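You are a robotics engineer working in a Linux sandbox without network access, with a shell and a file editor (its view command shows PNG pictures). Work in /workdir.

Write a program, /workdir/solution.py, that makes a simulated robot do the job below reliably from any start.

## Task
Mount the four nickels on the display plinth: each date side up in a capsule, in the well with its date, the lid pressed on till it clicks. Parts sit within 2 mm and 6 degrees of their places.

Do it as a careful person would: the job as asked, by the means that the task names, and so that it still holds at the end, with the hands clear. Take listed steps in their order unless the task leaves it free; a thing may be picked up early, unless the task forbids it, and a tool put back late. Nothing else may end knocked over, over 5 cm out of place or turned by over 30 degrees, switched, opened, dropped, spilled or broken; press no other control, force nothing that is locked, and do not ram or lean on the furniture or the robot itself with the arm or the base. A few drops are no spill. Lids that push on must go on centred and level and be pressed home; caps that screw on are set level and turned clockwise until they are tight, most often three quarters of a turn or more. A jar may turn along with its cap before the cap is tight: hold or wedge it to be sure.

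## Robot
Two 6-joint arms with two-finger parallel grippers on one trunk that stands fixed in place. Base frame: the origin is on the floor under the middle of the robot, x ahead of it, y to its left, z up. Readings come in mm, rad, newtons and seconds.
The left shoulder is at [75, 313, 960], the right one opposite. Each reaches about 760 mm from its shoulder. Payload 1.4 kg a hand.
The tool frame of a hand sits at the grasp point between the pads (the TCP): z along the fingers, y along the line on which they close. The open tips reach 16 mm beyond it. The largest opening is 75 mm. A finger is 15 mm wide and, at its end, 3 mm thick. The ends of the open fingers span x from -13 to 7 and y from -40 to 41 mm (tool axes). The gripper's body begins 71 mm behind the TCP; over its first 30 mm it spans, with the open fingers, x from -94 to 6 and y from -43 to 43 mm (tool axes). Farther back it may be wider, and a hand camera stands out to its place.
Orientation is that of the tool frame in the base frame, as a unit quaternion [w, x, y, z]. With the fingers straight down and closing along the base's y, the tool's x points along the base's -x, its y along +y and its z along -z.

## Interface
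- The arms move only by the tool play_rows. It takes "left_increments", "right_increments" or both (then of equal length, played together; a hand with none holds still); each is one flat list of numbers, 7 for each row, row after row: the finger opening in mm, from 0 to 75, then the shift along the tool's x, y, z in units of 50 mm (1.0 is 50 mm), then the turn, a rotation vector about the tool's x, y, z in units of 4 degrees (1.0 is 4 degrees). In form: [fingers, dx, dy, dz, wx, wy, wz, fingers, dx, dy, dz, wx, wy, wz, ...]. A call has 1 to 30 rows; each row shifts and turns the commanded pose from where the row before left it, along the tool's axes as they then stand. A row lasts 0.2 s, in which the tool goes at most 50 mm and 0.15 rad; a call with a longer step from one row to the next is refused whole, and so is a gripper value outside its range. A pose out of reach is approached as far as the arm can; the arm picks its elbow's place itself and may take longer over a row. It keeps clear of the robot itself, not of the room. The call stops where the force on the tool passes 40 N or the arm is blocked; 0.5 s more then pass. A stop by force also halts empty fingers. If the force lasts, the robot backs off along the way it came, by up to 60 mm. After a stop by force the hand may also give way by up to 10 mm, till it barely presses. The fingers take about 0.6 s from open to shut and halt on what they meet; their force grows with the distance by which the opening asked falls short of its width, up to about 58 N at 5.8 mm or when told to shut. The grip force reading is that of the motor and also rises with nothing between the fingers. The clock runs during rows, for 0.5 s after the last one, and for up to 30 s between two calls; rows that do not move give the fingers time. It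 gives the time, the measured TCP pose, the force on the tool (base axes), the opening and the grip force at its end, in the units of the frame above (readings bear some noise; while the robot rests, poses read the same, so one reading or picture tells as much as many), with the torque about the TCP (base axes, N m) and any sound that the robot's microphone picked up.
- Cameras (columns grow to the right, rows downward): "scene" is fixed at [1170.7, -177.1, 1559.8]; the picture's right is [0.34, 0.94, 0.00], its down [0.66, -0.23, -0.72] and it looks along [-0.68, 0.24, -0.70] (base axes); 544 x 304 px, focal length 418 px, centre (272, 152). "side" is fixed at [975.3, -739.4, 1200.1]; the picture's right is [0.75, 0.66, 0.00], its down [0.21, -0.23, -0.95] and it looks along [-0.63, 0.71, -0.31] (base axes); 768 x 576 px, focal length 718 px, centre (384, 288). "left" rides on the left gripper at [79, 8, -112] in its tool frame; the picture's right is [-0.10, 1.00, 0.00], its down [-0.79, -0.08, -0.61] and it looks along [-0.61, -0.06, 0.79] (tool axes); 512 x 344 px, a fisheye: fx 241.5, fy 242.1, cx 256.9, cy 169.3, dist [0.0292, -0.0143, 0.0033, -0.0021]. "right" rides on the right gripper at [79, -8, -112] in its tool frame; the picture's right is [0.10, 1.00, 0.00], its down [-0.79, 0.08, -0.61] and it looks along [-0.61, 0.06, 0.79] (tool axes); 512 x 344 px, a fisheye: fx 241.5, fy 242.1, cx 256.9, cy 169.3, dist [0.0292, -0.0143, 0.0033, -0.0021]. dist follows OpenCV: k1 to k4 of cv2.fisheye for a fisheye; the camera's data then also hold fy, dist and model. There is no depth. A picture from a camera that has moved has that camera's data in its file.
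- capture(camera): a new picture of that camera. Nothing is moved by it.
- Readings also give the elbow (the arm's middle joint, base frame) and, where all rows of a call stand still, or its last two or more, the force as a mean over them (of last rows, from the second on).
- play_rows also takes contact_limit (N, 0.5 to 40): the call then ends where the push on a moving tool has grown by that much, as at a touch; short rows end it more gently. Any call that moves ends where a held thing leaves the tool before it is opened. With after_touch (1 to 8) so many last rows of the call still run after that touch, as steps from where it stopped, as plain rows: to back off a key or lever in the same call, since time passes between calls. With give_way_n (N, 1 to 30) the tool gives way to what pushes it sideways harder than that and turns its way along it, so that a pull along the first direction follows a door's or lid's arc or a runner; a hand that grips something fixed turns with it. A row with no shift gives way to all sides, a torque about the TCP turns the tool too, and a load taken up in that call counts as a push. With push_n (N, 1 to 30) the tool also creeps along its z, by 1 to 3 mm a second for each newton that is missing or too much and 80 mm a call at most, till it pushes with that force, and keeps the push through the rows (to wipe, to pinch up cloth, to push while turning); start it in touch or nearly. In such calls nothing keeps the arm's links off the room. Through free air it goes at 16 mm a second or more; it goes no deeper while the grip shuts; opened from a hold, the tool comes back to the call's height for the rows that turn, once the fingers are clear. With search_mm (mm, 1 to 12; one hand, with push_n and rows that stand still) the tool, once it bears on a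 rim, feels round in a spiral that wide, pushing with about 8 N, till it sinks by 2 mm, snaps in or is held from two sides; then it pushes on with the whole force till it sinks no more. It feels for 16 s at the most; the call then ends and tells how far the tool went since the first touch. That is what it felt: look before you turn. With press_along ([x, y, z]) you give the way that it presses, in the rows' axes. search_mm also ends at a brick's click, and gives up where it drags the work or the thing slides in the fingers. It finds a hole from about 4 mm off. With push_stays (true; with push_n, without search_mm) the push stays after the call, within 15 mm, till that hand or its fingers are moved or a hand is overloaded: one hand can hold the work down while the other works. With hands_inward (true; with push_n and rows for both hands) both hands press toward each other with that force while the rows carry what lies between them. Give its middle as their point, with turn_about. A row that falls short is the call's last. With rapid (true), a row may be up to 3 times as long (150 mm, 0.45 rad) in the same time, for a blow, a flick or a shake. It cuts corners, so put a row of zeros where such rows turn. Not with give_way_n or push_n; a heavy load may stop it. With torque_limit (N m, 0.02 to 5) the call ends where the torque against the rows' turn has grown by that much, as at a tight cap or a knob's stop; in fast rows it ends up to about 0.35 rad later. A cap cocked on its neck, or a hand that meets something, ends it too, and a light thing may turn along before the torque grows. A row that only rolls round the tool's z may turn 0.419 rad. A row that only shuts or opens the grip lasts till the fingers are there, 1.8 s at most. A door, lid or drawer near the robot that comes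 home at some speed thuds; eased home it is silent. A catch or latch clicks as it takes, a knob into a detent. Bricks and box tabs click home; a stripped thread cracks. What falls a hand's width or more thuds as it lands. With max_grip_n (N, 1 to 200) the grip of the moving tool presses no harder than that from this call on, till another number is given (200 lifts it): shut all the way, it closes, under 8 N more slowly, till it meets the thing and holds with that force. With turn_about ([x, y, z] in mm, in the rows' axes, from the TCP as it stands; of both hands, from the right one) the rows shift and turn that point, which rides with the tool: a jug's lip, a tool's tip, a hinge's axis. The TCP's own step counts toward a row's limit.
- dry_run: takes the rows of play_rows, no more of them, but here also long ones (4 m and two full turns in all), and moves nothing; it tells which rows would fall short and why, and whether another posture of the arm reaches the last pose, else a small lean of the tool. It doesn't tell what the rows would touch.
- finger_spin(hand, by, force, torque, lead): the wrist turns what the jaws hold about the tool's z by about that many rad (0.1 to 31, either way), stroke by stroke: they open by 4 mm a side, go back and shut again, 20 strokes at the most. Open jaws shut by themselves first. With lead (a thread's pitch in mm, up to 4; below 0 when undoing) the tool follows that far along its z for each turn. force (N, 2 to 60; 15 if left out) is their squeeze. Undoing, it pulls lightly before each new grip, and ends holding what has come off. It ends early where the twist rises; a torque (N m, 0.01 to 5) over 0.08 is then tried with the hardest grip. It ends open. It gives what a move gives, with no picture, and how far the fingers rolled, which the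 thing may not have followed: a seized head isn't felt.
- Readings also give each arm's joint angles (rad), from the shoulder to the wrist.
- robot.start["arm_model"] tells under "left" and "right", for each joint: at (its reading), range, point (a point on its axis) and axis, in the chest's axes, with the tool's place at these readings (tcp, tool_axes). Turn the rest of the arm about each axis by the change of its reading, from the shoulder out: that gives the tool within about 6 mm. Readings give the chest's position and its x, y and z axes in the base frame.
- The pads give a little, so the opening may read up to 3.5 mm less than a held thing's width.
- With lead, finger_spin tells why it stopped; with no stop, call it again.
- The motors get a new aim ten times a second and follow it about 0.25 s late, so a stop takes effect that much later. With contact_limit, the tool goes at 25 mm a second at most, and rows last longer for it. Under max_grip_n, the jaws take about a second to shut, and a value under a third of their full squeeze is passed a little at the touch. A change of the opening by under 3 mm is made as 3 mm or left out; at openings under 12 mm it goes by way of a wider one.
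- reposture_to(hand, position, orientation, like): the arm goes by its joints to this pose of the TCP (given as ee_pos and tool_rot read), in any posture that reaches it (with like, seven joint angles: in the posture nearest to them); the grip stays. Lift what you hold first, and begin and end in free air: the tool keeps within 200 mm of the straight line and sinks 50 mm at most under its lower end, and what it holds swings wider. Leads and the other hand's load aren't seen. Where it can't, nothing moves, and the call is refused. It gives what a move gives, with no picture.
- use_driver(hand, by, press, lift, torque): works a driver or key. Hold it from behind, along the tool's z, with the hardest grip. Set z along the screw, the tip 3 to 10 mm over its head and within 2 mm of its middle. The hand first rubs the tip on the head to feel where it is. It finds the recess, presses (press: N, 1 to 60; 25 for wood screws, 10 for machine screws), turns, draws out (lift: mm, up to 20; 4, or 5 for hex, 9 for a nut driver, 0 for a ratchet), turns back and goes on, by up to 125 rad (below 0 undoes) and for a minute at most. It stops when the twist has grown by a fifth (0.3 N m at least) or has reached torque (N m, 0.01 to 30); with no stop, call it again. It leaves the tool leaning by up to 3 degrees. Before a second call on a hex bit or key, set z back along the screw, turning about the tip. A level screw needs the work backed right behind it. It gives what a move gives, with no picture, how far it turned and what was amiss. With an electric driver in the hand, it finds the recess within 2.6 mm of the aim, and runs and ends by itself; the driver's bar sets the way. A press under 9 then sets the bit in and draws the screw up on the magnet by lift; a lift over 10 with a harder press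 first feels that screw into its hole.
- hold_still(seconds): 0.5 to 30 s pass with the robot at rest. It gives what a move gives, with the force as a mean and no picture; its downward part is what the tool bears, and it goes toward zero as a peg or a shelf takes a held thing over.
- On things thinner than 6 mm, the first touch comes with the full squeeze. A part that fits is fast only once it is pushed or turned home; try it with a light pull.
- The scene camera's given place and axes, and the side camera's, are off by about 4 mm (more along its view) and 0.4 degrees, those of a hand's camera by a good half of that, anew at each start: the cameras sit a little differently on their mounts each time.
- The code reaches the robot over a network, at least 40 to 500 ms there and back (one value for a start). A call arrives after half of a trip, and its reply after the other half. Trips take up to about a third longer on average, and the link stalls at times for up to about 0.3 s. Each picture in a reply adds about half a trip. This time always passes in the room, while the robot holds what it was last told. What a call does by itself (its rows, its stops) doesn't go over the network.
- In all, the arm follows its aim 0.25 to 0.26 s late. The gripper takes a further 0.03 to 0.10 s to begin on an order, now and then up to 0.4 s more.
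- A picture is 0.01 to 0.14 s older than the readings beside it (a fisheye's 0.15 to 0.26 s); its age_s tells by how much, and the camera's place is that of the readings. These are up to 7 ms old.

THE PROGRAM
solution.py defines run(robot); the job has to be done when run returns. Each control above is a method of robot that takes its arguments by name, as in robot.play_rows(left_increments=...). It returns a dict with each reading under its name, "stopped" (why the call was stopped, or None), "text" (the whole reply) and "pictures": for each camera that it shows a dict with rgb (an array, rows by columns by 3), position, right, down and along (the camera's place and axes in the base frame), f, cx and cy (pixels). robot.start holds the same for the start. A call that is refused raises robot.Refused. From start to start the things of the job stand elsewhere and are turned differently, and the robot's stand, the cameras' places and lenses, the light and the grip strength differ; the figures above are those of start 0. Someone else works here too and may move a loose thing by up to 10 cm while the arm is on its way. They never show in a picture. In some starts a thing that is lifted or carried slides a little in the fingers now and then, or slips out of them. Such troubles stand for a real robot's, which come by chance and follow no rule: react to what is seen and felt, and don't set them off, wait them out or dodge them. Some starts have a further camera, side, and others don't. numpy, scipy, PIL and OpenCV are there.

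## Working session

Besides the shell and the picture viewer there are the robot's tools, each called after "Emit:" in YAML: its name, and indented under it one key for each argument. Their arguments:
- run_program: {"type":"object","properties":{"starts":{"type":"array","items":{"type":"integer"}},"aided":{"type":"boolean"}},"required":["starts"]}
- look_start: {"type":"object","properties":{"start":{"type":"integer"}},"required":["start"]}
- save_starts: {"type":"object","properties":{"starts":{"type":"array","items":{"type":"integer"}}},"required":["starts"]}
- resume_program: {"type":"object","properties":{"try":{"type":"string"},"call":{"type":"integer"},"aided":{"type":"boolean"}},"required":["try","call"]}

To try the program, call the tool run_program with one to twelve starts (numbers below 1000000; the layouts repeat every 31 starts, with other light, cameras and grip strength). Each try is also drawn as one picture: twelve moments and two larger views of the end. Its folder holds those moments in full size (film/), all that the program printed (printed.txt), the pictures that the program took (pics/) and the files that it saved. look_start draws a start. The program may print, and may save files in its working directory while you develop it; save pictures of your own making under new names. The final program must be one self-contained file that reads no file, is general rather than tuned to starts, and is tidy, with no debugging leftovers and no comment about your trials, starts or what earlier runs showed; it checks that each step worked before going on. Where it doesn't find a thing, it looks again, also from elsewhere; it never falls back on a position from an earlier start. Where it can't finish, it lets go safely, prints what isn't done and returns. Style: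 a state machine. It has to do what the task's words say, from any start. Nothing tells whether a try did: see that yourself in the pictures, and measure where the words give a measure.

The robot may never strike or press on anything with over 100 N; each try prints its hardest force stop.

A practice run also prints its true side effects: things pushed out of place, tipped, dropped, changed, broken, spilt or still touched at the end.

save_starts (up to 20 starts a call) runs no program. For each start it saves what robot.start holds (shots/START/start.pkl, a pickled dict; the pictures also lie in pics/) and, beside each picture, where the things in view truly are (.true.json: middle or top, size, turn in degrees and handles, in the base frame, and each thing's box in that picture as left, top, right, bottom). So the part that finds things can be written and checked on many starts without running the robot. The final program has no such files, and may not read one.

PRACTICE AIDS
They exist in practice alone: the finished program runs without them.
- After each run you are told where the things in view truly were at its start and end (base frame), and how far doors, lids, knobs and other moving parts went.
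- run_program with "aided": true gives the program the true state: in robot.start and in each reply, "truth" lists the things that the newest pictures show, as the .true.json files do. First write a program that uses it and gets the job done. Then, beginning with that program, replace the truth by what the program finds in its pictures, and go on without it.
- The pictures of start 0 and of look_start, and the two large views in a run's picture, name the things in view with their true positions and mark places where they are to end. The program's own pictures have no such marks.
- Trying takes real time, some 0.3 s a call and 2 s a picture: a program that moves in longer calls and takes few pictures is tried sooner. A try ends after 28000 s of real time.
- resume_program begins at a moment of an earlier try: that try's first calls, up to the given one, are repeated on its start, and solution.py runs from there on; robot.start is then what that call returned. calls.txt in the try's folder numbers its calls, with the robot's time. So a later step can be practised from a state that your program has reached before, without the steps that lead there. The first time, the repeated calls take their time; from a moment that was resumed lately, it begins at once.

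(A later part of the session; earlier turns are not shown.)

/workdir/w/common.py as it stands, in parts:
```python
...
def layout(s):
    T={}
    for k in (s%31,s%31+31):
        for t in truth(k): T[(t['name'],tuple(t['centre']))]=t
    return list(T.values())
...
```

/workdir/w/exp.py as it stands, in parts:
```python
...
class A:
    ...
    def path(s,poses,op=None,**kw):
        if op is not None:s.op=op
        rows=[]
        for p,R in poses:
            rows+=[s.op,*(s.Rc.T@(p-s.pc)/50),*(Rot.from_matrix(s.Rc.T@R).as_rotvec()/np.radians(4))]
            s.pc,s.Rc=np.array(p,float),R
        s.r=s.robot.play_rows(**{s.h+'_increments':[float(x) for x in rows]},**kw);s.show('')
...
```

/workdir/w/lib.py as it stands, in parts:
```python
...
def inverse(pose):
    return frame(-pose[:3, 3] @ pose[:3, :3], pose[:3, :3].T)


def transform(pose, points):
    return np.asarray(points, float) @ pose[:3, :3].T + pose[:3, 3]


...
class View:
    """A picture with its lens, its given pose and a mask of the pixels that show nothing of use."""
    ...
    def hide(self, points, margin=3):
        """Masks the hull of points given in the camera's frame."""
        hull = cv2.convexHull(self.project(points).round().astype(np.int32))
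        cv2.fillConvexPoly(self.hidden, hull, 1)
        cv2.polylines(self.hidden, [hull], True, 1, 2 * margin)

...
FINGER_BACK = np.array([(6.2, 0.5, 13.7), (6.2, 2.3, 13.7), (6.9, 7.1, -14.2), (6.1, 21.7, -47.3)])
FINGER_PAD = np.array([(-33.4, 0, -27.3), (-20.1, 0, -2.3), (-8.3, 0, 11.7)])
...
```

```bash
cd /workdir; cat src/f_world.py src/g_job.py src/y_dev.py solution.py; cat w/o.sh w/sh.py w/common.py
```

```text
# ------------------------------------------------------------------ keeping track of boards and parts

def locate(arm, board, view, span=0, turn=15):
    """Fits the board in a hand's picture, and corrects the arm's bias and the board's pose to agree with it.

    With a span, the board is first searched for that far from its last pose and turned by up to turn degrees.
    """
    camera, edges, seen = arm.pose((0, 0, 0)) @ arm.mount, board.edges(), board.pose
    spread, reaches = [2, 2, 2, 0.01, 0.01, 0.01], (5, 3, 2, 2)
    if span:
        yaws = heading(seen[:, 0]) + np.radians(np.arange(-turn, turn + 1, 3))
        seen = search(view, camera, edges, seen[:3, 3], span, yaws, 3.0)[1]
        spread, reaches = [8, 8, 8, 0.03, 0.03, 0.05], (9, 7, 5, 3, 2, 2)
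    fit = Fit([(view, edges, inverse(camera) @ seen)], spread, reaches, transform(inverse(seen), arm.pose()[:3, 3]))
    trace("locate", arm, board, fit)  # DEV
    if fit.count < 50 or fit.share < 0.55:
        return False
    tip = inverse(seen @ fit.motion) @ arm.pose()
    moved = length((seen @ fit.motion - board.pose)[:2, 3]) > 30 or abs(turn_of(inverse(seen) @ board.pose)[2]) > 0.17
    weights = np.r_[np.array([1, 1, 1, 2, 2, 2.5]) * (0.015 if span else 0.005), np.array([5, 5, 0.01]) * (20 if moved else 1)]
    for _ in range(4):
        pose, jacobian = arm.chain.forward(arm.now(), arm.tip)
        lever = np.cross(UP, pose[:3, 3] - board.pose[:3, 3])
        slope = np.c_[jacobian, -np.eye(6)[:, :2], -np.r_[lever, UP]]
        change = weights * (np.linalg.pinv(slope * weights) @ difference(board.pose @ tip, pose))
        arm.bias = arm.bias + change[:6]
        board.pose = frame(board.pose[:3, 3] + (*change[6:8], 0), (heading(board.pose[:, 0]) + change[8]) * UP)
    return True


def sight(arm, part, view, reach=5):
    """Refines a part's place on its board; tells whether it is there."""
    to_camera = inverse(arm.pose((0, 0, 0)) @ arm.mount) @ part.board.pose @ frame(part.place)
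    fit = Fit([(view, part.kind.edges, to_camera)], [3, 3, 1e-3, 1e-5, 1e-5, 1e-5], (reach, 3, 2, 2))
    trace("sight", arm, part, fit)  # DEV
    if fit.count < 14 or fit.share < 0.55:
        return False
    part.place = part.place + fit.state[:3]
    return True


def sight_held(arm, view):
    """Refines where the held part sits between the fingers; tells whether it is there."""
    to_camera = inverse(arm.mount) @ frame(arm.held_at, arm.stance.level)
    fit = Fit([(view, arm.held.kind.edges, to_camera)], [3, 0.5, 1e-3, 1e-5, 1e-5, 1e-5], (5, 3, 2, 2))
    trace("held", arm, arm.held, fit)  # DEV
    if fit.count < 12 or fit.share < 0.55:
        return False
    arm.held_at = arm.held_at + arm.stance.level @ fit.state[:3]
    return True


# ------------------------------------------------------------------ the job

CARRY_HEIGHT = TABLE_HEIGHT + 58


class Well:
    def __init__(self, x):
        self.place = np.array([x, 12.0, 0.0])
        self.coin, self.stack, self.clicked = None, [], False

    def wants(self):
        return (CAPSULE, COIN, LID, None)[len(self.stack)]


class Job:
    def __init__(self, robot):
        self.robot = robot
        self.arms = [Arm(robot, "left"), Arm(robot, "right")]
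        self.boards = {name: Board(name) for name in ("plinth", "coin", "capsule", "lid")}
        self.plinth = self.boards["plinth"]
        self.wells = [Well(x) for x in ROW]
        self.active = None

    # ---- moving about

    def park(self, arm):
        if arm.stance is not UPRIGHT:
            self.retract(arm)
        arm.use(UPRIGHT)
        arm.move(arm.joints_for(arm.base * (0, 1, 0) + (250, 20 * arm.side, TABLE_HEIGHT + 200)))

    def retract(self, arm):
        away = (arm.pose()[:3, 3] - arm.base) * (1, 1, 0)
        arm.travel(arm.base + away * min(1, 440 / length(away)), max(CARRY_HEIGHT, arm.pose()[2, 3]))
        arm.rise(TABLE_HEIGHT + 150 - arm.pose()[2, 3])

    def ready(self, arm, stance):
        """Parks the other arm and brings this one into a stance."""
        if self.active not in (None, arm):
            self.park(self.active)
        self.active = arm
        if arm.stance is not stance:
            if arm.stance is not UPRIGHT:
                self.retract(arm)
            away = (arm.pose()[:3, 3] - arm.base) * (1, 1, 0)
            arm.use(stance)
            arm.move(arm.joints_for(arm.base * (1, 1, 0) + away * 420 / length(away) + (TABLE_HEIGHT + 130) * UP))

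    def look(self, arm, board, span=0):
        view = arm.view()
        bare = view.hidden.copy()
        if arm.held:
            view.hide(transform(inverse(arm.mount) @ frame(arm.held_at, arm.stance.level), arm.held.kind.hull()))
        if not (locate(arm, board, view, span) or locate(arm, board, view, 130, 180)):
            raise Trouble(f"the {board.name} board is not seen")
        view.hidden = bare
        return view

    def visit(self, arm, board, place):
        """Brings the tip over a place of a board and sees where the board is."""
        for _ in range(3):
            arm.travel(transform(board.pose, place), CARRY_HEIGHT)
            view = self.look(arm, board, 110)
            if length((transform(board.pose, place) - arm.pose()[:3, 3])[:2]) < 25:
                return view
        raise Trouble(f"the {board.name} board keeps moving")

    def steer(self, arm, board, place, across, down, point=None):
        """Settles until the camera sees the tip, or another point of the tool, at a place of the board."""
        for attempt in range(10):
            arm.settle(transform(board.pose, place), point)
            view = self.look(arm, board)
            miss = transform(inverse(board.pose), arm.pose(point)[:3, 3]) - place
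            say("MISS", miss)  # DEV
            slack = 1 + 0.15 * attempt
            if length(miss[:2]) < across * slack and abs(miss[2]) < down * slack:
                return view
        raise Trouble("the hand does not settle")

    # ---- handling parts

    def pick(self, arm, stance, part):
        say("PICK", part.kind.name, arm.hand, part.board.name, part.place)  # DEV
        kind, board = part.kind, part.board
        self.ready(arm, stance)
        arm.opening = 2 * kind.radius + 11
        sight(arm, part, self.visit(arm, board, part.place))
        if not sight(arm, part, self.steer(arm, board, part.place + (kind.height + 7) * UP, 4, 4)):
            raise Trouble(f"the {kind.name} is not seen")
        sight(arm, part, self.steer(arm, board, part.place + kind.grip * UP, 1.5, 0.8))
        arm.grip(0, max_grip_n=20)
        if abs(arm.read("opening") + 1 - 2 * kind.radius) > 2.5:
            raise Trouble(f"the {kind.name} is not gripped")
        arm.held_at = transform(inverse(arm.pose((0, 0, 0))), part.position()) * (1, 0, 1)
        say("HELD", arm.stance.level.T @ (arm.held_at - arm.tip))  # DEV
        arm.held = part
        board.parts.remove(part)
        arm.rise(CARRY_HEIGHT - arm.pose()[2, 3])

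    def put(self, arm, board, place, height, across):
        """Lets the held part go with its underside at place, to come to rest at height."""
        part = arm.held
        say("PUT", part.kind.name, arm.hand, board.name, place)  # DEV
        sight_held(arm, self.visit(arm, board, place))
        sight_held(arm, self.steer(arm, board, place + 9 * UP, 4, 4, arm.held_at))
        below = (arm.stance.level.T @ (arm.held_at - arm.tip))[2] + part.kind.grip
        self.steer(arm, board, place + max(0, below) * UP, across, 0.8, arm.held_at)
        arm.grip(2 * part.kind.radius + 7)
        arm.held, part.board, part.place = None, board, np.array([*place[:2], height])
        board.parts.append(part)
        arm.rise(CARRY_HEIGHT - arm.pose()[2, 3])
        sight(arm, part, self.look(arm, board))

    def press(self, arm, well):
        say("PRESS")  # DEV
        arm.opening = 3.0
        top = well.place + (LID.ends + LID.height) * UP
        self.steer(arm, self.plinth, top + 10 * UP, 4, 4)
        self.steer(arm, self.plinth, top + 4 * UP, 1.5, 1.2)
        goal = arm.joints_for(transform(self.plinth.pose, top))
        for force in (2, 6, 10, 14, 18, 22, 26):
            arm.play(arm.ramp([arm.exert(goal, -force * UP)], 6) + [arm.exert(goal, -force * UP)])
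            self.look(arm, self.plinth)
            say("FORCE", force, transform(inverse(self.plinth.pose), arm.pose()[:3, 3]) - top)  # DEV
            if "click" in arm.reading["text"]:
                well.clicked = True
                break
        arm.move(goal, pace=10)
        arm.rise(CARRY_HEIGHT - arm.pose()[2, 3])
        self.look(arm, self.plinth)


# DEV-BEGIN
import pickle
np.set_printoptions(precision=2, suppress=True, linewidth=220)
LOG = []
OUT = []


def say(*words):
    OUT.append(" ".join(str(np.round(w, 2)) if isinstance(w, (float, np.ndarray)) else str(w) for w in words))


def trace(kind, arm, *more):
    r = arm.reading
    entry = dict(kind=kind, hand=arm.hand, aim=arm.aim.copy(), q=arm.joints(), bias=arm.bias.copy(), mount=arm.mount, tool=arm.pose((0, 0, 0)),
                 opening=arm.read("opening"), t=r["time_s"], sag=arm.sag.copy())
    if kind in ("play", "reposture"):
        extra = [l for l in r["text"].split("\n") if not l.startswith(("left_", "right_", "chest", "time_s")) and "joints allow" not in l]
        say(" ", kind, arm.hand[0], r["time_s"], "tip", arm.pose()[:3, 3], "lag", (1e3 * (arm.aim - arm.joints())).round(1), "F", arm.read("contact_force"),
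            "op", arm.read("opening"), arm.read("finger_force"), r["stopped"] or "", *extra)
    elif kind == "picture":
        entry["reply"] = more[0]
        entry["n"] = sum(e["kind"] == "picture" for e in LOG)
        say("  picture", entry["n"])
    elif kind == "locate":
        entry.update(board=more[0].name, pose=more[0].pose.copy(), edges=more[0].edges(), held=arm.held and arm.held.kind.name, held_at=arm.held_at)
        say("  locate", more[0].name, more[1].count, more[1].share, more[1].state[:3], np.degrees(more[1].state[3:6]), more[1].state[6:10])
    elif kind in ("sight", "held"):
        entry.update(part=more[0].kind.name, place=more[0].place.copy(), pose=more[0].board.pose.copy(), held_at=arm.held_at, tilt=arm.stance.tilt)
        say("  " + kind, more[0].kind.name, more[1].count, more[1].share, more[1].state[:2], more[1].state[8:10], "->", more[0].place + more[1].state[:3])
    elif kind == "calibrate":
        say("  calibrate", more[0].share, more[0].state[:3], more[0].state[6])
    LOG.append(entry)


def dump():
    pickle.dump(LOG, open("log.pkl", "wb"))
    open("out.txt", "w").write("\n".join(OUT) + "\n")
# DEV-END
import sys; sys.path.insert(0,'/workdir/w')
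from lib import *
import traceback
rad=np.radians
def run(robot):
    try: main(robot)
    except Exception: say(traceback.format_exc());print(traceback.format_exc()[-600:])
    finally: dump()
def main(robot):
    J=Job(robot);a,b=J.arms;P=J.plinth
    v=View(robot.start['pictures']['scene'])
    for B in J.boards.values():B.pose=search(v,v.pose,B.edges(),(520,0,760),450,rad(np.arange(0,360,4)),3.5)[1]
    for arm in(a,b):
        arm.reposture(arm.joints_for(np.array([300,300*arm.side,950.])));arm.calibrate()
    def truth(w):
        t=robot.capture(camera=J.active.hand)['truth'];t=t['things'] if isinstance(t,dict) else t
        p=[x for x in t if x['name']=='display plinth'][0];T=frame((*p['centre'][:2],760),rad(p['yaw'])*UP)
        say('TRUTH',[(x['name'],(transform(inverse(T),x['centre'])-w.place).round(1).tolist(),x.get('tilt')) for x in t if length((transform(inverse(T),x['centre'])-w.place)[:2])<20])
    rng=np.random.default_rng(int(abs(P.pose[0,3])))
    def off(d): t=rng.uniform(0,6.28);o=d*np.array([np.cos(t),np.sin(t),0]);say('OFFSET',d,o);return o
    for w,d in zip(J.wells,(1,1.7,2.4,3.2)):
        c=J.boards['capsule'].parts[0];J.pick(a,OVERHEAD,c);J.put(a,P,w.place+off(d)+CAPSULE.released*UP,CAPSULE.ends,.5);truth(w)
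        if length((c.place-w.place)[:2])>.6:
            J.pick(a,OVERHEAD,c);J.put(a,P,w.place+CAPSULE.released*UP,CAPSULE.ends,.5);truth(w)
    for w,d in zip(J.wells,(1,1.7,2.4,3.2)):
        c=J.boards['coin'].parts[0];J.pick(a,OVERHEAD,c);J.put(a,P,w.place+off(d)+COIN.released*UP,COIN.ends,.5);truth(w)
    for w,d in zip(J.wells,(0,1,1.8,2.6)):
        c=J.boards['lid'].parts[0];J.pick(b,OVERHEAD,c);J.put(b,P,w.place+off(d)+LID.released*UP,LID.ends,.5);truth(w)
        J.press(b,w);truth(w)
    J.park(b)
# compact view of a run's log: o.sh RUN [extra grep -v patterns]
f=$(ls -d /workdir/runs/$1*)/out.txt
awk '/^  picture/{printf "[%s] ",$2;next} /^  (play|reposture)/{ if (P=="" && $0 !~ /op [0-9.]+ [0-9.]+ +[a-zA-Z]/) next; sub(/lag.*\] F/,"F")} /^  locate/{ if (L=="") {printf "%s/%s ",$3,$4; next}} {print}' P=$P L=$L $f | cut -c1-230
# montage of logged pictures: python sh.py RUN crop scale cols idx...
import sys,glob,pickle,cv2,numpy as np
run=glob.glob(f'/workdir/runs/{sys.argv[1]}*')[0];L=[e for e in pickle.load(open(run+'/log.pkl','rb')) if e['kind']=='picture']
crop={'full':(0,344,0,512),'top':(0,230,0,512),'tip':(85,185,197,317),'mid':(50,200,157,357)}[sys.argv[2]];sc=float(sys.argv[3]);cols=int(sys.argv[4]);T=[]
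idx=[]
for a in sys.argv[5:]:
    idx+=list(range(*map(int,a.split(':')))) if ':' in a else [int(a)]
for i in idx:
    p=list(L[i]['reply']['pictures'].values())[0];im=cv2.resize(p['rgb'][crop[0]:crop[1],crop[2]:crop[3],::-1],None,fx=sc,fy=sc,interpolation=cv2.INTER_CUBIC)
    cv2.putText(im,str(i),(3,14),0,.5,(0,255,0));T.append(im)
while len(T)%cols:T.append(T[0]*0)
cv2.imwrite('/workdir/w/m.png',np.vstack([np.hstack(T[i:i+cols]) for i in range(0,len(T),cols)]))
import json,glob,pickle,numpy as np
def truth(s):
    T={}
    for f in glob.glob(f'/workdir/shots/{s}/pics/*.true.json'):
        for t in json.load(open(f))['things']:
            T[(t['name'],tuple(t['centre']))]=t
    return list(T.values())
def layout(s):
    T={}
    for k in (s%31,s%31+31):
        for t in truth(k): T[(t['name'],tuple(t['centre']))]=t
    return list(T.values())
def start(s): return pickle.load(open(f'/workdir/shots/{s}/start.pkl','rb'))
```

View /workdir/start0/pics/000_side.png

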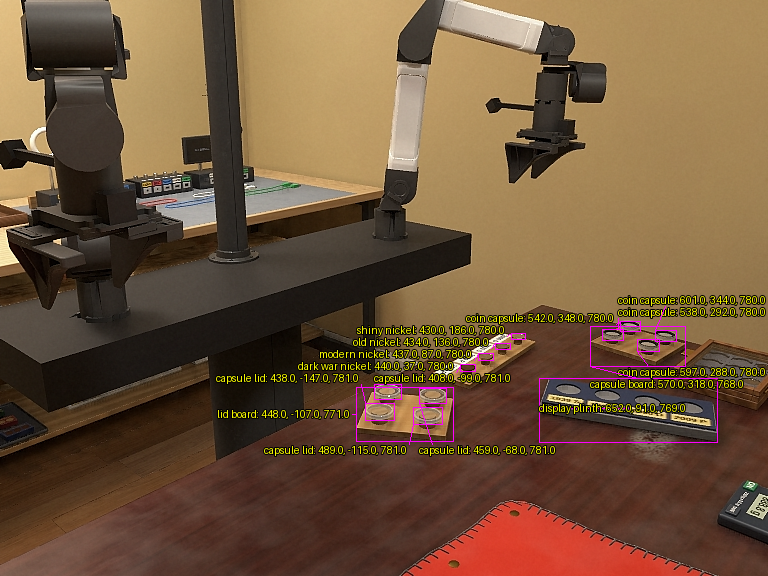

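```bash
cd /workdir; sh w/o.sh 012_start22 | head -70; python w/sh.py 012_start22 full 1 3 6:18
```

```text
[0] [1] [2]   calibrate 0.59 [-0.19  1.3   0.66] -0.23
[3] [4] [5]   calibrate 0.89 [ 3.06 -1.12 -2.52] -0.07
PICK capsule left capsule [-28. -30.  17.]
[6] 250/0.96   sight capsule 96 1.0 [-0.01 -0.  ] [ 0.06 -0.29] -> [-28.01 -30.    17.  ]
[7] 223/0.89 MISS [-1.14  0.33 -1.07]
  sight capsule 96 1.0 [ 0.01 -0.02] [ 0.05 -0.29] -> [-28.   -30.02  17.  ]
[8] 206/0.85 MISS [ 0.28 -0.16 -1.19]
[9] 209/0.85 MISS [-1.61 -0.36  1.82]
[10] 212/0.87 MISS [ 0.31 -0.64 -0.87]
  sight capsule 96 1.0 [0.02 0.05] [ 0.03 -0.28] -> [-27.99 -29.97  17.  ]
HELD [ 0.75  0.   -1.07]
OFFSET 1 [0.99 0.11 0.  ]
PUT capsule left plinth [-74.01  12.11  17.8 ]
[11] 112/0.88   held capsule 81 1.0 [-0.05  0.28] [ 0.01 -0.19] -> [-28.04 -29.69  17.  ]
[12] 82/0.87 MISS [0.19 0.98 1.35]
  held capsule 81 1.0 [-0.01 -0.  ] [ 0.02 -0.21] -> [-27.99 -29.97  17.  ]
[13] 83/0.84 MISS [1.04 0.78 1.45]
[14] 80/0.83 MISS [0.7  1.34 1.24]
[15] 76/0.83 MISS [0.2  1.25 1.15]
[16] 80/0.86 MISS [-0.87  0.15  0.28]
[17] 78/0.89 MISS [0.6  1.92 1.34]
[18] 78/0.84 MISS [-0.84  0.11  0.32]
[19] 99/0.83   sight capsule 91 1.0 [-2.02 -0.18] [ 0.15 -0.15] -> [-76.02  11.93  15.5 ]
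TRUTH [('coin capsule', [-0.4, -1.2, 18.0], 0)]
PICK capsule left plinth [-76.02  11.93  15.5 ]
[20] 121/0.53 122/0.54 Traceback (most recent call last):
  File "solution.py", line 6, in run
    try: main(robot)
         ~~~~^^^^^^^
  File "solution.py", line 24, in main
    J.pick(a,OVERHEAD,c);J.put(a,P,w.place+CAPSULE.released*UP,CAPSULE.ends,.5);truth(w)
    ~~~~~~^^^^^^^^^^^^^^
  File "/workdir/w/lib.py", line 657, in pick
    sight(arm, part, self.visit(arm, board, part.place))
                     ~~~~~~~~~~^^^^^^^^^^^^^^^^^^^^^^^^
  File "/workdir/w/lib.py", line 633, in visit
    view = self.look(arm, board, 110)
  File "/workdir/w/lib.py", line 625, in look
    raise Trouble(f"the {board.name} board is not seen")
lib.Trouble: the plinth board is not seen
```

View /workdir/w/m.png

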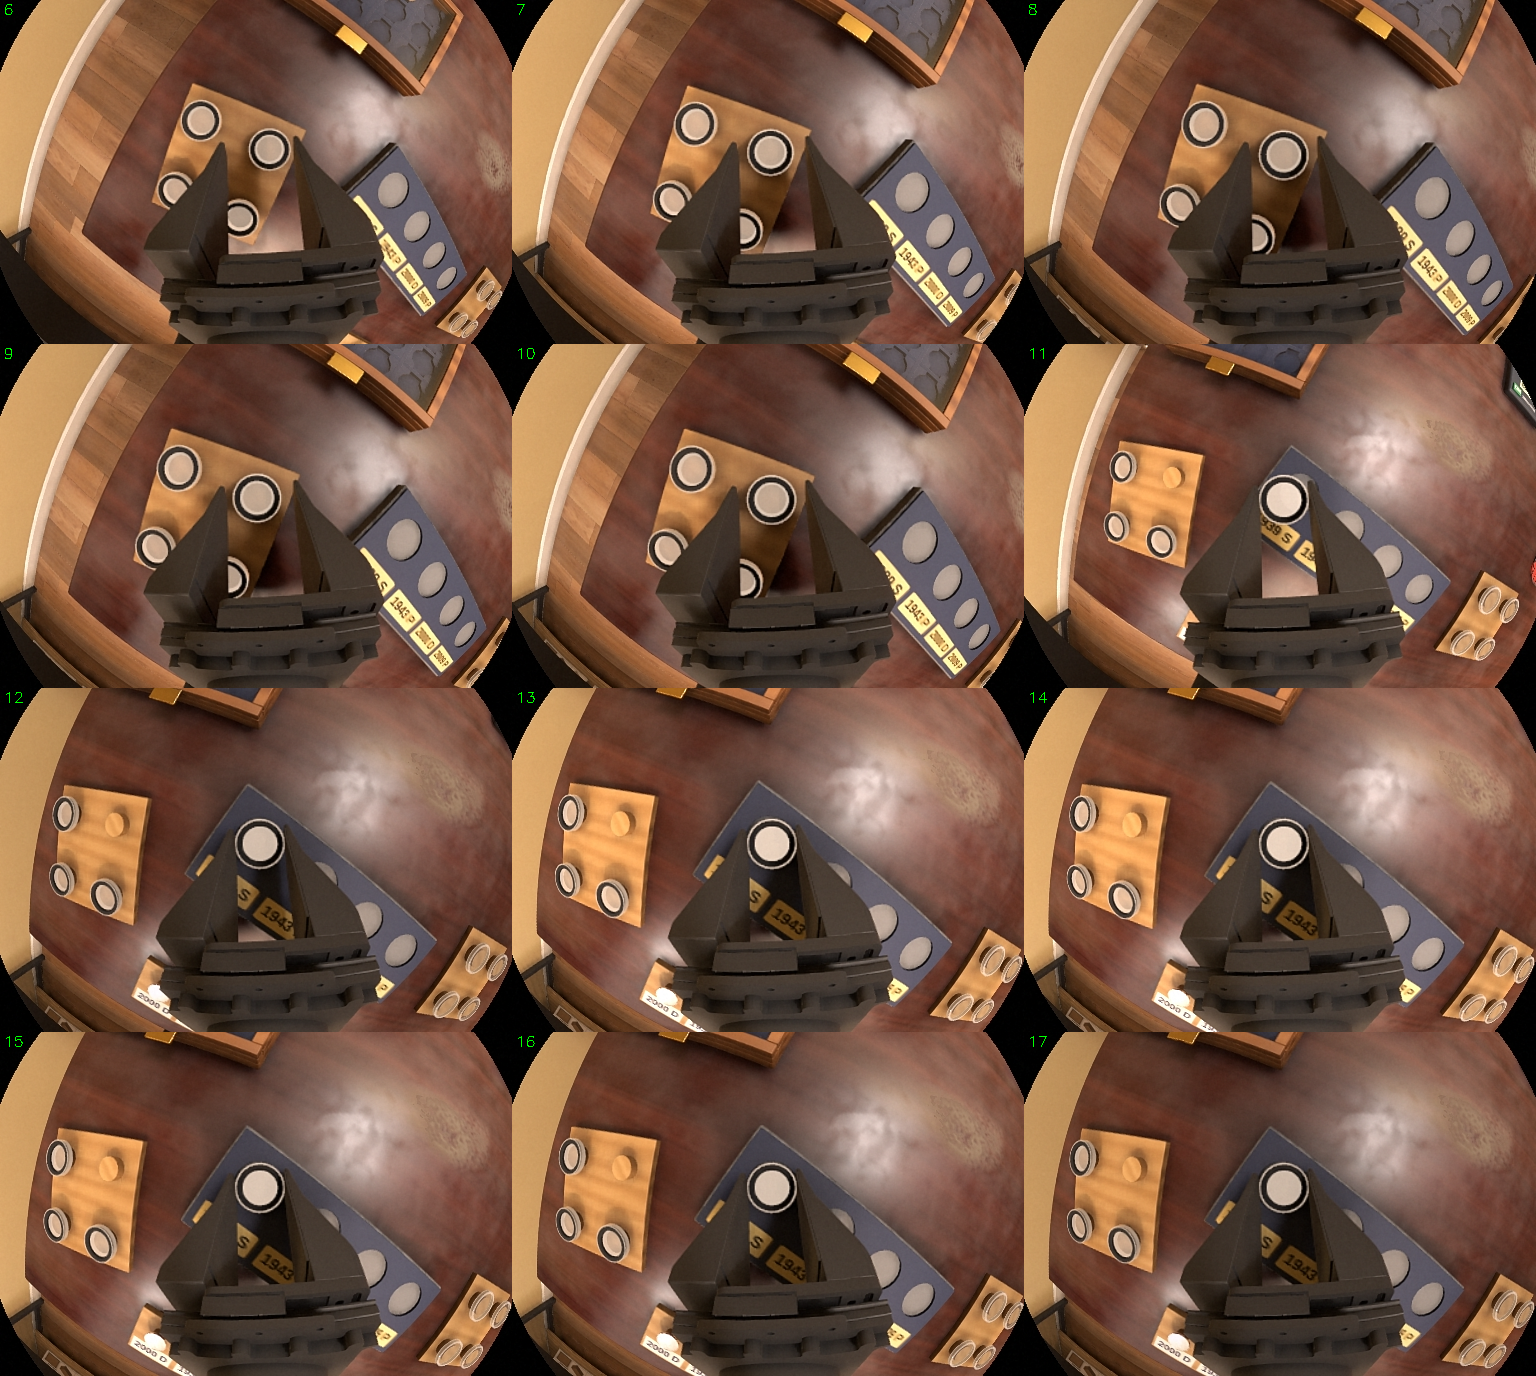

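```bash
cd /workdir; grep -v "^  picture" runs/012_start22/out.txt | sed -n 12,62p | cut -c1-200; python - <<'E'
import sys;sys.path.insert(0,'w')
from common import *
for t in layout(0): print(t)
E
```

```text
  play l 23.5 tip [477.23 301.05 891.2 ] lag [  5.7   7.7  -0.7 -13.5   7.8  -5.9] F [0.6, -1.1, -0.4] op 74.9 0.0 
  play l 26.2 tip [451.03 187.31 814.27] lag [  3.8 -14.   10.4  -7.9   5.8  -3. ] F [1.2, 0.4, -0.3] op 41.9 0.0 
  locate capsule 250 0.96 [-3.4   0.48  7.36] [-0.99 -2.47 -1.03] [ 0.17  0.    0.04 -0.3 ]
  sight capsule 96 1.0 [-0.01 -0.  ] [ 0.06 -0.29] -> [-28.01 -30.    17.  ]
  play l 29.8 tip [454.12 180.6  788.88] lag [-3.1 13.   4.6 -5.1 -6.6 -5.6] F [0.2, 0.0, 1.1] op 41.9 0.0 
  locate capsule 223 0.89 [ 1.3  -0.32 -0.04] [-0.07 -0.23  0.21] [ 0.12  0.    0.01 -0.3 ]
MISS [-1.14  0.33 -1.07]
  sight capsule 96 1.0 [ 0.01 -0.02] [ 0.05 -0.29] -> [-28.   -30.02  17.  ]
  play l 33.3 tip [454.17 180.85 778.64] lag [-4.1  7.6  7.6 -7.4 -9.3 -7.2] F [-1.0, 0.4, 2.2] op 41.9 0.2 
  locate capsule 206 0.85 [-0.11  0.35  0.03] [-0.06 -0.13  0.03] [ 0.13  0.   -0.   -0.24]
MISS [ 0.28 -0.16 -1.19]
  play l 37.0 tip [455.03 178.76 781.67] lag [ -4.7  13.2  10.1 -10.2  -6.6  -6.5] F [0.1, -0.9, 1.8] op 41.9 0.0 
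  locate capsule 209 0.85 [ 0.01 -0.16  0.05] [-0.07 -0.02 -0.04] [ 0.1   0.    0.02 -0.28]
MISS [-1.61 -0.36  1.82]
  play l 40.5 tip [454.67 180.74 778.86] lag [-1.4  9.1 11.1 -8.2 -4.3 -6.6] F [-1.8, -0.1, 0.5] op 41.9 0.0 
  locate capsule 212 0.87 [ 0.06 -0.02 -0.08] [0.02 0.03 0.12] [ 0.11  0.    0.02 -0.29]
MISS [ 0.31 -0.64 -0.87]
  sight capsule 96 1.0 [0.02 0.05] [ 0.03 -0.28] -> [-27.99 -29.97  17.  ]
  play l 42.9 tip [454.4  181.07 778.07] lag [-1.1  9.3  4.6  0.1 -5.3  1.5] F [-0.9, 0.2, 1.6] op 30.4 18.7 
HELD [ 0.75  0.   -1.07]
  play l 44.5 tip [450.9  182.47 811.36] lag [ -1.3 -16.6  -2.7   0.9   3.5   2.5] F [-0.5, 1.1, -0.5] op 30.4 18.3 
OFFSET 1 [0.99 0.11 0.  ]
PUT capsule left plinth [-74.01  12.11  17.8 ]
  play l 46.9 tip [484.6   80.32 821.66] lag [  3.1  16.8 -18.2  11.5   1.5   4.5] F [-3.0, 3.5, 0.3] op 30.4 18.6 
  locate plinth 112 0.88 [-0.67 -0.56 -1.41] [-0.49 -0.8   0.01] [ 0.1   0.08  0.14 -0.21]
  held capsule 81 1.0 [-0.05  0.28] [ 0.01 -0.19] -> [-28.04 -29.69  17.  ]
  play l 50.4 tip [491.8   73.68 788.54] lag [ -4.3  12.1   8.2  -7.8 -14.2  -6.3] F [-0.3, 0.4, 1.9] op 30.4 18.1 
  locate plinth 82 0.87 [-1.17 -0.59 -0.69] [-0.03  0.1   0.24] [-0.05  0.04  0.04 -0.08]
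MISS [0.19 0.98 1.35]
  held capsule 81 1.0 [-0.01 -0.  ] [ 0.02 -0.21] -> [-27.99 -29.97  17.  ]
  play l 54.0 tip [491.6   72.15 781.79] lag [ -4.   14.6  10.2  -8.3 -10.3  -7.8] F [-2.8, 2.4, 3.0] op 30.4 18.2 
  locate plinth 83 0.84 [-0.1  -0.09 -0.26] [-0.03 -0.02  0.18] [-0.06  0.03  0.05 -0.1 ]
MISS [1.04 0.78 1.45]
  play l 57.8 tip [492.36  72.01 781.64] lag [ -3.7  15.7   9.1  -2.4 -11.2  -4. ] F [-1.6, 1.8, 2.8] op 30.4 18.0 
  locate plinth 80 0.83 [ 0.08  0.   -0.2 ] [-0.02  0.   -0.03] [-0.06  0.03  0.04 -0.09]
MISS [0.7  1.34 1.24]
  play l 61.6 tip [492.16  72.67 781.6 ] lag [ -3.4  15.3  11.9  -4.7 -13.   -3.3] F [-3.4, 1.6, 2.7] op 30.4 18.3 
  locate plinth 76 0.83 [-0.09 -0.28 -0.15] [-0.02 -0.03 -0.03] [-0.08  0.03  0.04 -0.08]
MISS [0.2  1.25 1.15]
  play l 65.5 tip [491.38  74.08 781.1 ] lag [ -3.1  14.7  12.2  -6.5 -16.8  -6.2] F [-0.9, -0.3, 2.9] op 30.4 18.9 
  locate plinth 80 0.86 [-0.08  0.03  0.22] [-0.06 -0.01  0.  ] [-0.09  0.04  0.05 -0.07]
MISS [-0.87  0.15  0.28]
  play l 69.2 tip [492.86  72.28 781.86] lag [ -2.6  14.6  16.8  -5.6 -16.4  -2.2] F [-0.7, -0.1, 3.8] op 30.4 17.8 
  locate plinth 78 0.89 [ 0.03 -0.12 -0.09] [-0.02  0.04 -0.05] [-0.06  0.02  0.02 -0.05]
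MISS [0.6  1.92 1.34]
  play l 73.0 tip [491.66  73.91 781.03] lag [ -1.2  15.9  14.3  -4.5 -16.9  -4.2] F [-0.7, 0.2, 3.7] op 30.4 17.9 
  locate plinth 78 0.84 [0.02 0.29 0.11] [-0.04 -0.03  0.04] [-0.08  0.03  0.04 -0.07]
MISS [-0.84  0.11  0.32]
  play l 75.0 tip [492.3   73.38 780.61] lag [ -0.7  16.   11.9   2.1 -16.1   2.7] F [1.2, -2.9, 3.9] op 38.1 0.1 
  play l 76.7 tip [488.    77.23 805.45] lag [  1.5 -24.3   3.    2.1  -7.4   9.7] F [1.0, -1.5, -1.3] op 38.4 0.0 
  locate plinth 99 0.83 [-0.16  1.19  1.08] [-0.06 -0.02 -0.06] [ 0.08  0.05  0.06 -0.09]
{'name': 'display plinth', 'centre': [652.0, 91.0, 769.0], 'size': [210.0, 80.0, 18.0], 'yaw': 21.0, 'tilt': 0, 'foot_top_z': [760.0, 778.0], 'box': [97, 224, 133, 264]}
{'name': 'coin capsule', 'centre': [542.0, 348.0, 780.0], 'size': [31.0, 31.0, 6.0], 'yaw': -94.0, 'tilt': 0, 'foot_top_z': [777.0, 783.0], 'box': [202, 223, 217, 235]}
{'name': 'old nickel', 'centre': [434.0, 136.0, 780.0], 'size': [21.0, 21.0, 2.0], 'yaw': -116.0, 'tilt': 0, 'foot_top_z': [779.0, 781.0], 'box': [101, 193, 110, 201]}
{'name': 'coin capsule', 'centre': [538.0, 292.0, 780.0], 'size': [31.0, 31.0, 6.0], 'yaw': -94.0, 'tilt': 0, 'foot_top_z': [777.0, 783.0]}
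{'name': 'dark war nickel', 'centre': [440.0, 37.0, 780.0], 'size': [21.0, 21.0, 2.0], 'yaw': -91.0, 'tilt': 0, 'foot_top_z': [779.0, 781.0], 'box': [73, 197, 80, 205]}
{'name': 'coin capsule', 'centre': [601.0, 344.0, 780.0], 'size': [31.0, 31.0, 6.0], 'yaw': -94.0, 'tilt': 0, 'foot_top_z': [777.0, 783.0], 'box': [208, 241, 221, 251]}
{'name': 'shiny nickel', 'centre': [430.0, 186.0, 780.0], 'size': [21.0, 21.0, 2.0], 'yaw': -66.0, 'tilt': 0, 'foot_top_z': [779.0, 781.0], 'box': [117, 191, 127, 200]}
{'name': 'coin capsule', 'centre': [597.0, 288.0, 780.0], 'size': [31.0, 31.0, 6.0], 'yaw': -94.0, 'tilt': 0, 'foot_top_z': [777.0, 783.0]}
{'name': 'modern nickel', 'centre': [437.0, 87.0, 780.0], 'size': [21.0, 21.0, 2.0], 'yaw': -41.0, 'tilt': 0, 'foot_top_z': [779.0, 781.0], 'box': [83, 197, 91, 205]}
{'name': 'capsule lid', 'centre': [408.0, -99.0, 781.0], 'size': [35.0, 35.0, 4.0], 'yaw': -58.0, 'tilt': 0, 'foot_top_z': [779.0, 783.0], 'box': [33, 188, 44, 199]}
{'name': 'capsule lid', 'centre': [438.0, -147.0, 781.0], 'size': [35.0, 35.0, 4.0], 'yaw': -58.0, 'tilt': 0, 'foot_top_z': [779.0, 783.0], 'box': [30, 196, 41, 208]}
{'name': 'capsule lid', 'centre': [459.0, -68.0, 781.0], 'size': [35.0, 35.0, 4.0], 'yaw': -58.0, 'tilt': 0, 'foot_top_z': [779.0, 783.0], 'box': [49, 202, 60, 213]}
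{'name': 'capsule lid', 'centre': [489.0, -115.0, 781.0], 'size': [35.0, 35.0, 4.0], 'yaw': -58.0, 'tilt': 0, 'foot_top_z': [779.0, 783.0], 'box': [46, 210, 56, 221]}
{'name': 'lid board', 'centre': [448.0, -107.0, 771.0], 'size': [100.0, 110.0, 22.0], 'yaw': -58.0, 'tilt': 0, 'foot_top_z': [760.0, 782.0], 'box': [30, 177, 69, 222]}
{'name': 'capsule board', 'centre': [570.0, 318.0, 768.0], 'size': [100.0, 110.0, 17.0], 'yaw': -94.0, 'tilt': 0, 'foot_top_z': [760.0, 777.0], 'box': [201, 214, 226, 248]}
{'name': 'coin capsule', 'centre': [598.0, 288.0, 780.0], 'size': [31.0, 31.0, 6.0], 'yaw': -94.0, 'tilt': 0, 'foot_top_z': [777.0, 783.0]}
{'name': 'modern nickel', 'centre': [437.0, 86.0, 780.0], 'size': [21.0, 21.0, 2.0], 'yaw': -41.0, 'tilt': 0, 'foot_top_z': [779.0, 781.0], 'box': [86, 195, 94, 203]}
{'name': 'find board', 'centre': [423.0, 111.0, 769.0], 'size': [200.0, 62.0, 19.0], 'yaw': -86.0, 'tilt': 0, 'foot_top_z': [760.0, 779.0], 'box': [63, 170, 139, 207]}
```

```bash
cd /workdir; python - <<'E'
import pickle,cv2,numpy as np
L=[e for e in pickle.load(open('runs/012_start22/log.pkl','rb')) if e['kind']=='picture']
a=list(L[16]['reply']['pictures'].values())[0]['rgb'][70:330,170:460,::-1]
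b=list(L[10]['reply']['pictures'].values())[0]['rgb'][84:344,222:512,::-1]
cv2.imwrite('w/m.png',cv2.resize(np.hstack([a,b]),None,fx=3,fy=3,interpolation=cv2.INTER_CUBIC))
E
```

```text
(no output)
```

View /workdir/w/m.png

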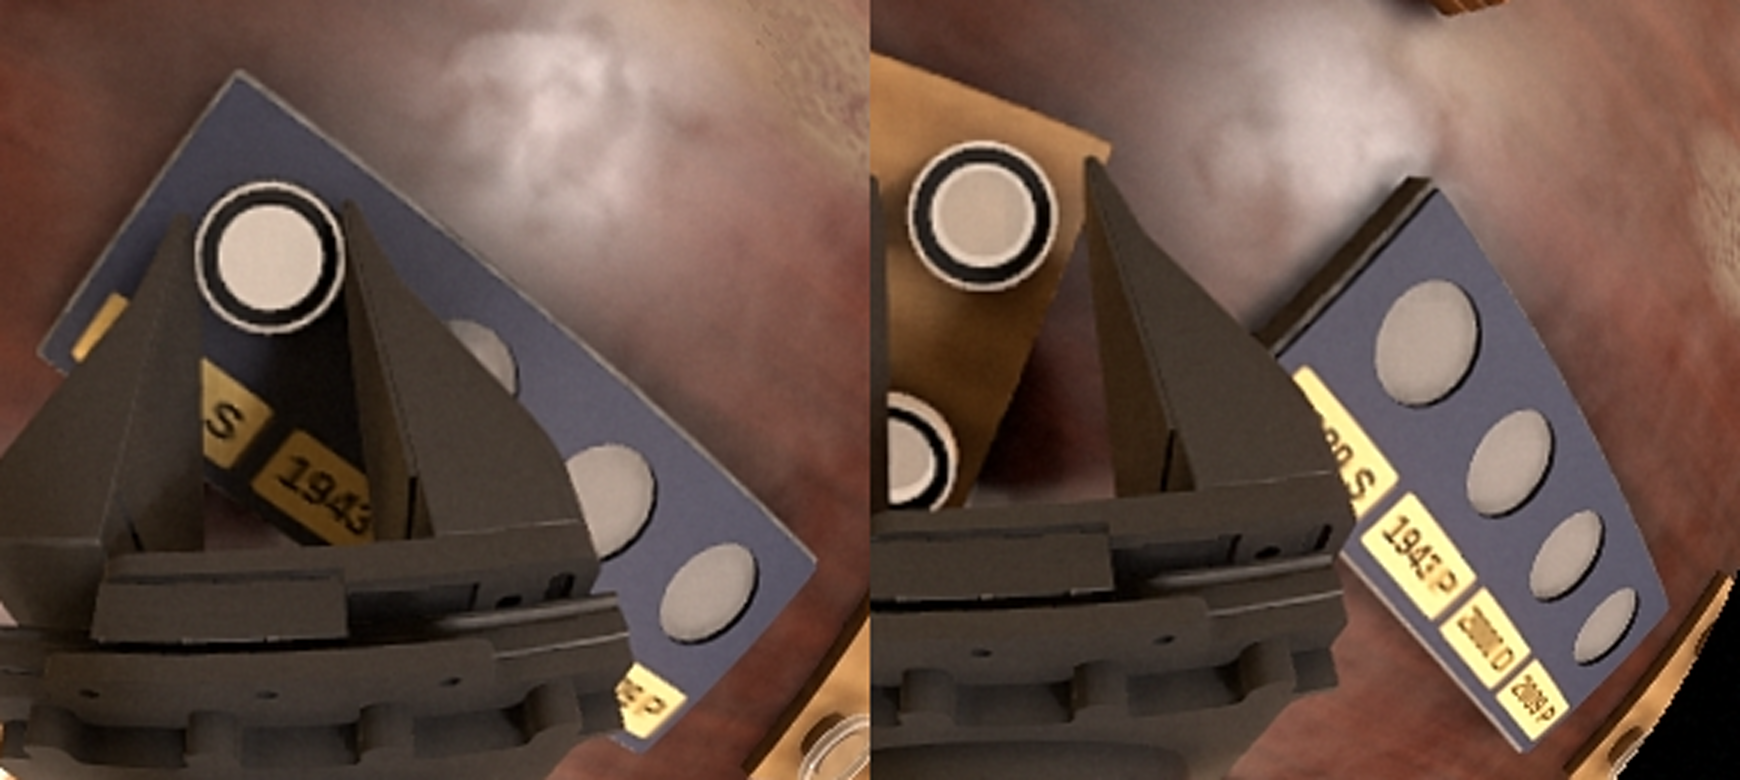

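```bash
cd /workdir; cat > w/mask.py <<'E'
import sys;sys.path.insert(0,'/workdir/w')
from lib import *
import pickle
T=[]
for run,idx in(('012_start22',(0,2,5,16)),('011_start1',(3,5))):
  L=[e for e in pickle.load(open(f'/workdir/runs/{run}/log.pkl','rb')) if e['kind']=='picture']
  last={e['hand']:e['mount'] for e in L}
  for i in idx:
    e=L[i];p=list(e['reply']['pictures'].values())[0];v=View(p);v.hidden[:]=0;m=last[e['hand']];op=e['opening']
    for side in (-1, 1):
        for corners in ([*FINGER_BACK[:3], *FINGER_PAD[1:]], [*FINGER_BACK[2:], *FINGER_PAD[:2], (6, 32, -62), (-45, 0, -62)]):
            v.hide(transform(inverse(m), (np.array(corners) + (0, op / 2, 0)) * (1, side, 1)))
    v.hide(transform(inverse(m),[(x,y,z) for x,z in((6,-66),(-60,-62),(6,-100),(0,-135)) for y in(-46,46)]))
    im=np.clip(p['rgb'][...,::-1].astype(float)*1.6,0,255).astype(np.uint8).copy()
    cs,_=cv2.findContours(v.hidden,cv2.RETR_LIST,cv2.CHAIN_APPROX_NONE);cv2.drawContours(im,cs,-1,(0,255,0));T.append(im)
cv2.imwrite('/workdir/w/m.png',np.vstack([np.hstack(T[:3]),np.hstack(T[3:])]))
E
python w/mask.py
```

```text
(no output)
```

View /workdir/w/m.png

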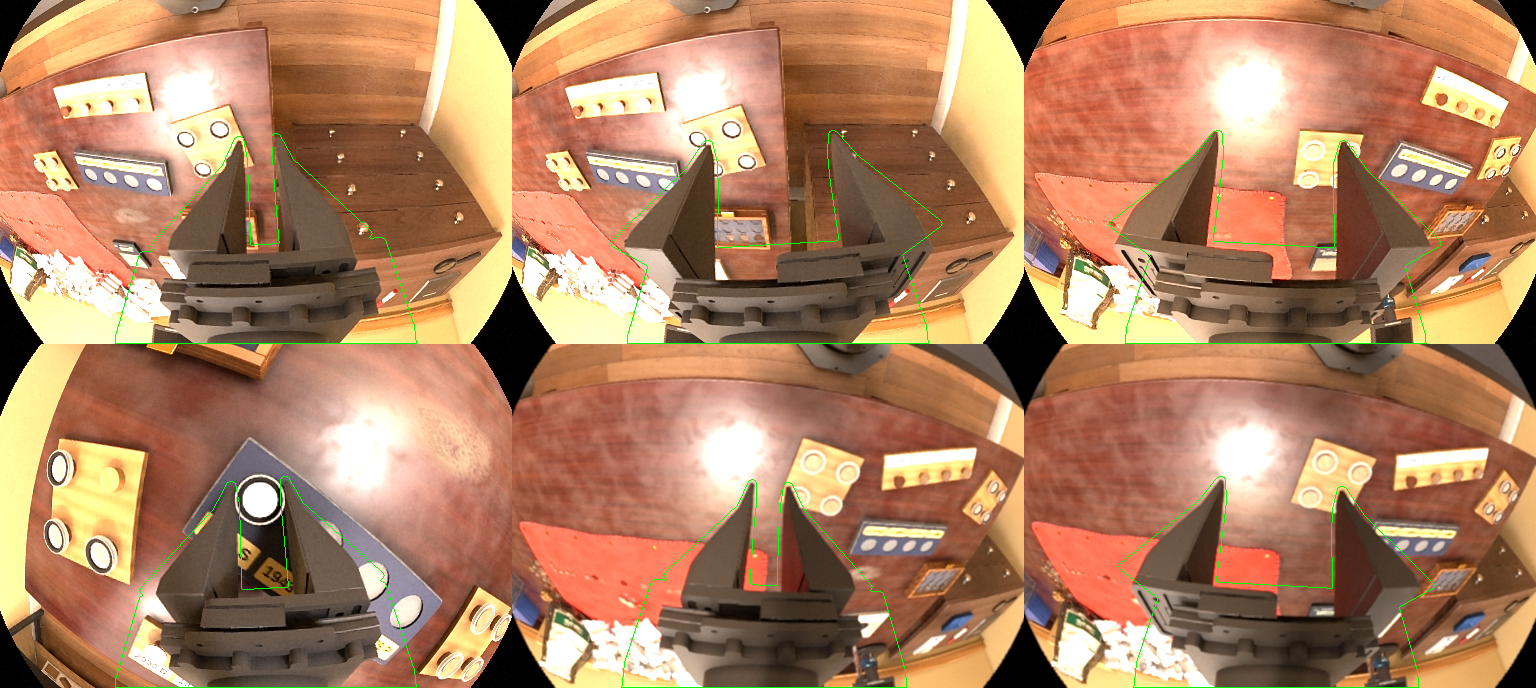

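```bash
cd /workdir; sed -i 's/(6, 32, -62), (-45, 0, -62)\]/(6, 24, -56), (4, 22, -72), (-45, 0, -72)]/; s/for x,z in((6,-66),(-60,-62),(6,-100),(0,-135)) for y in(-46,46)/for x,z in((2,-72),(-12,-62),(2,-100),(-5,-135)) for y in(-41,41)/' w/mask.py; python w/mask.py
```

```text
(no output)
```

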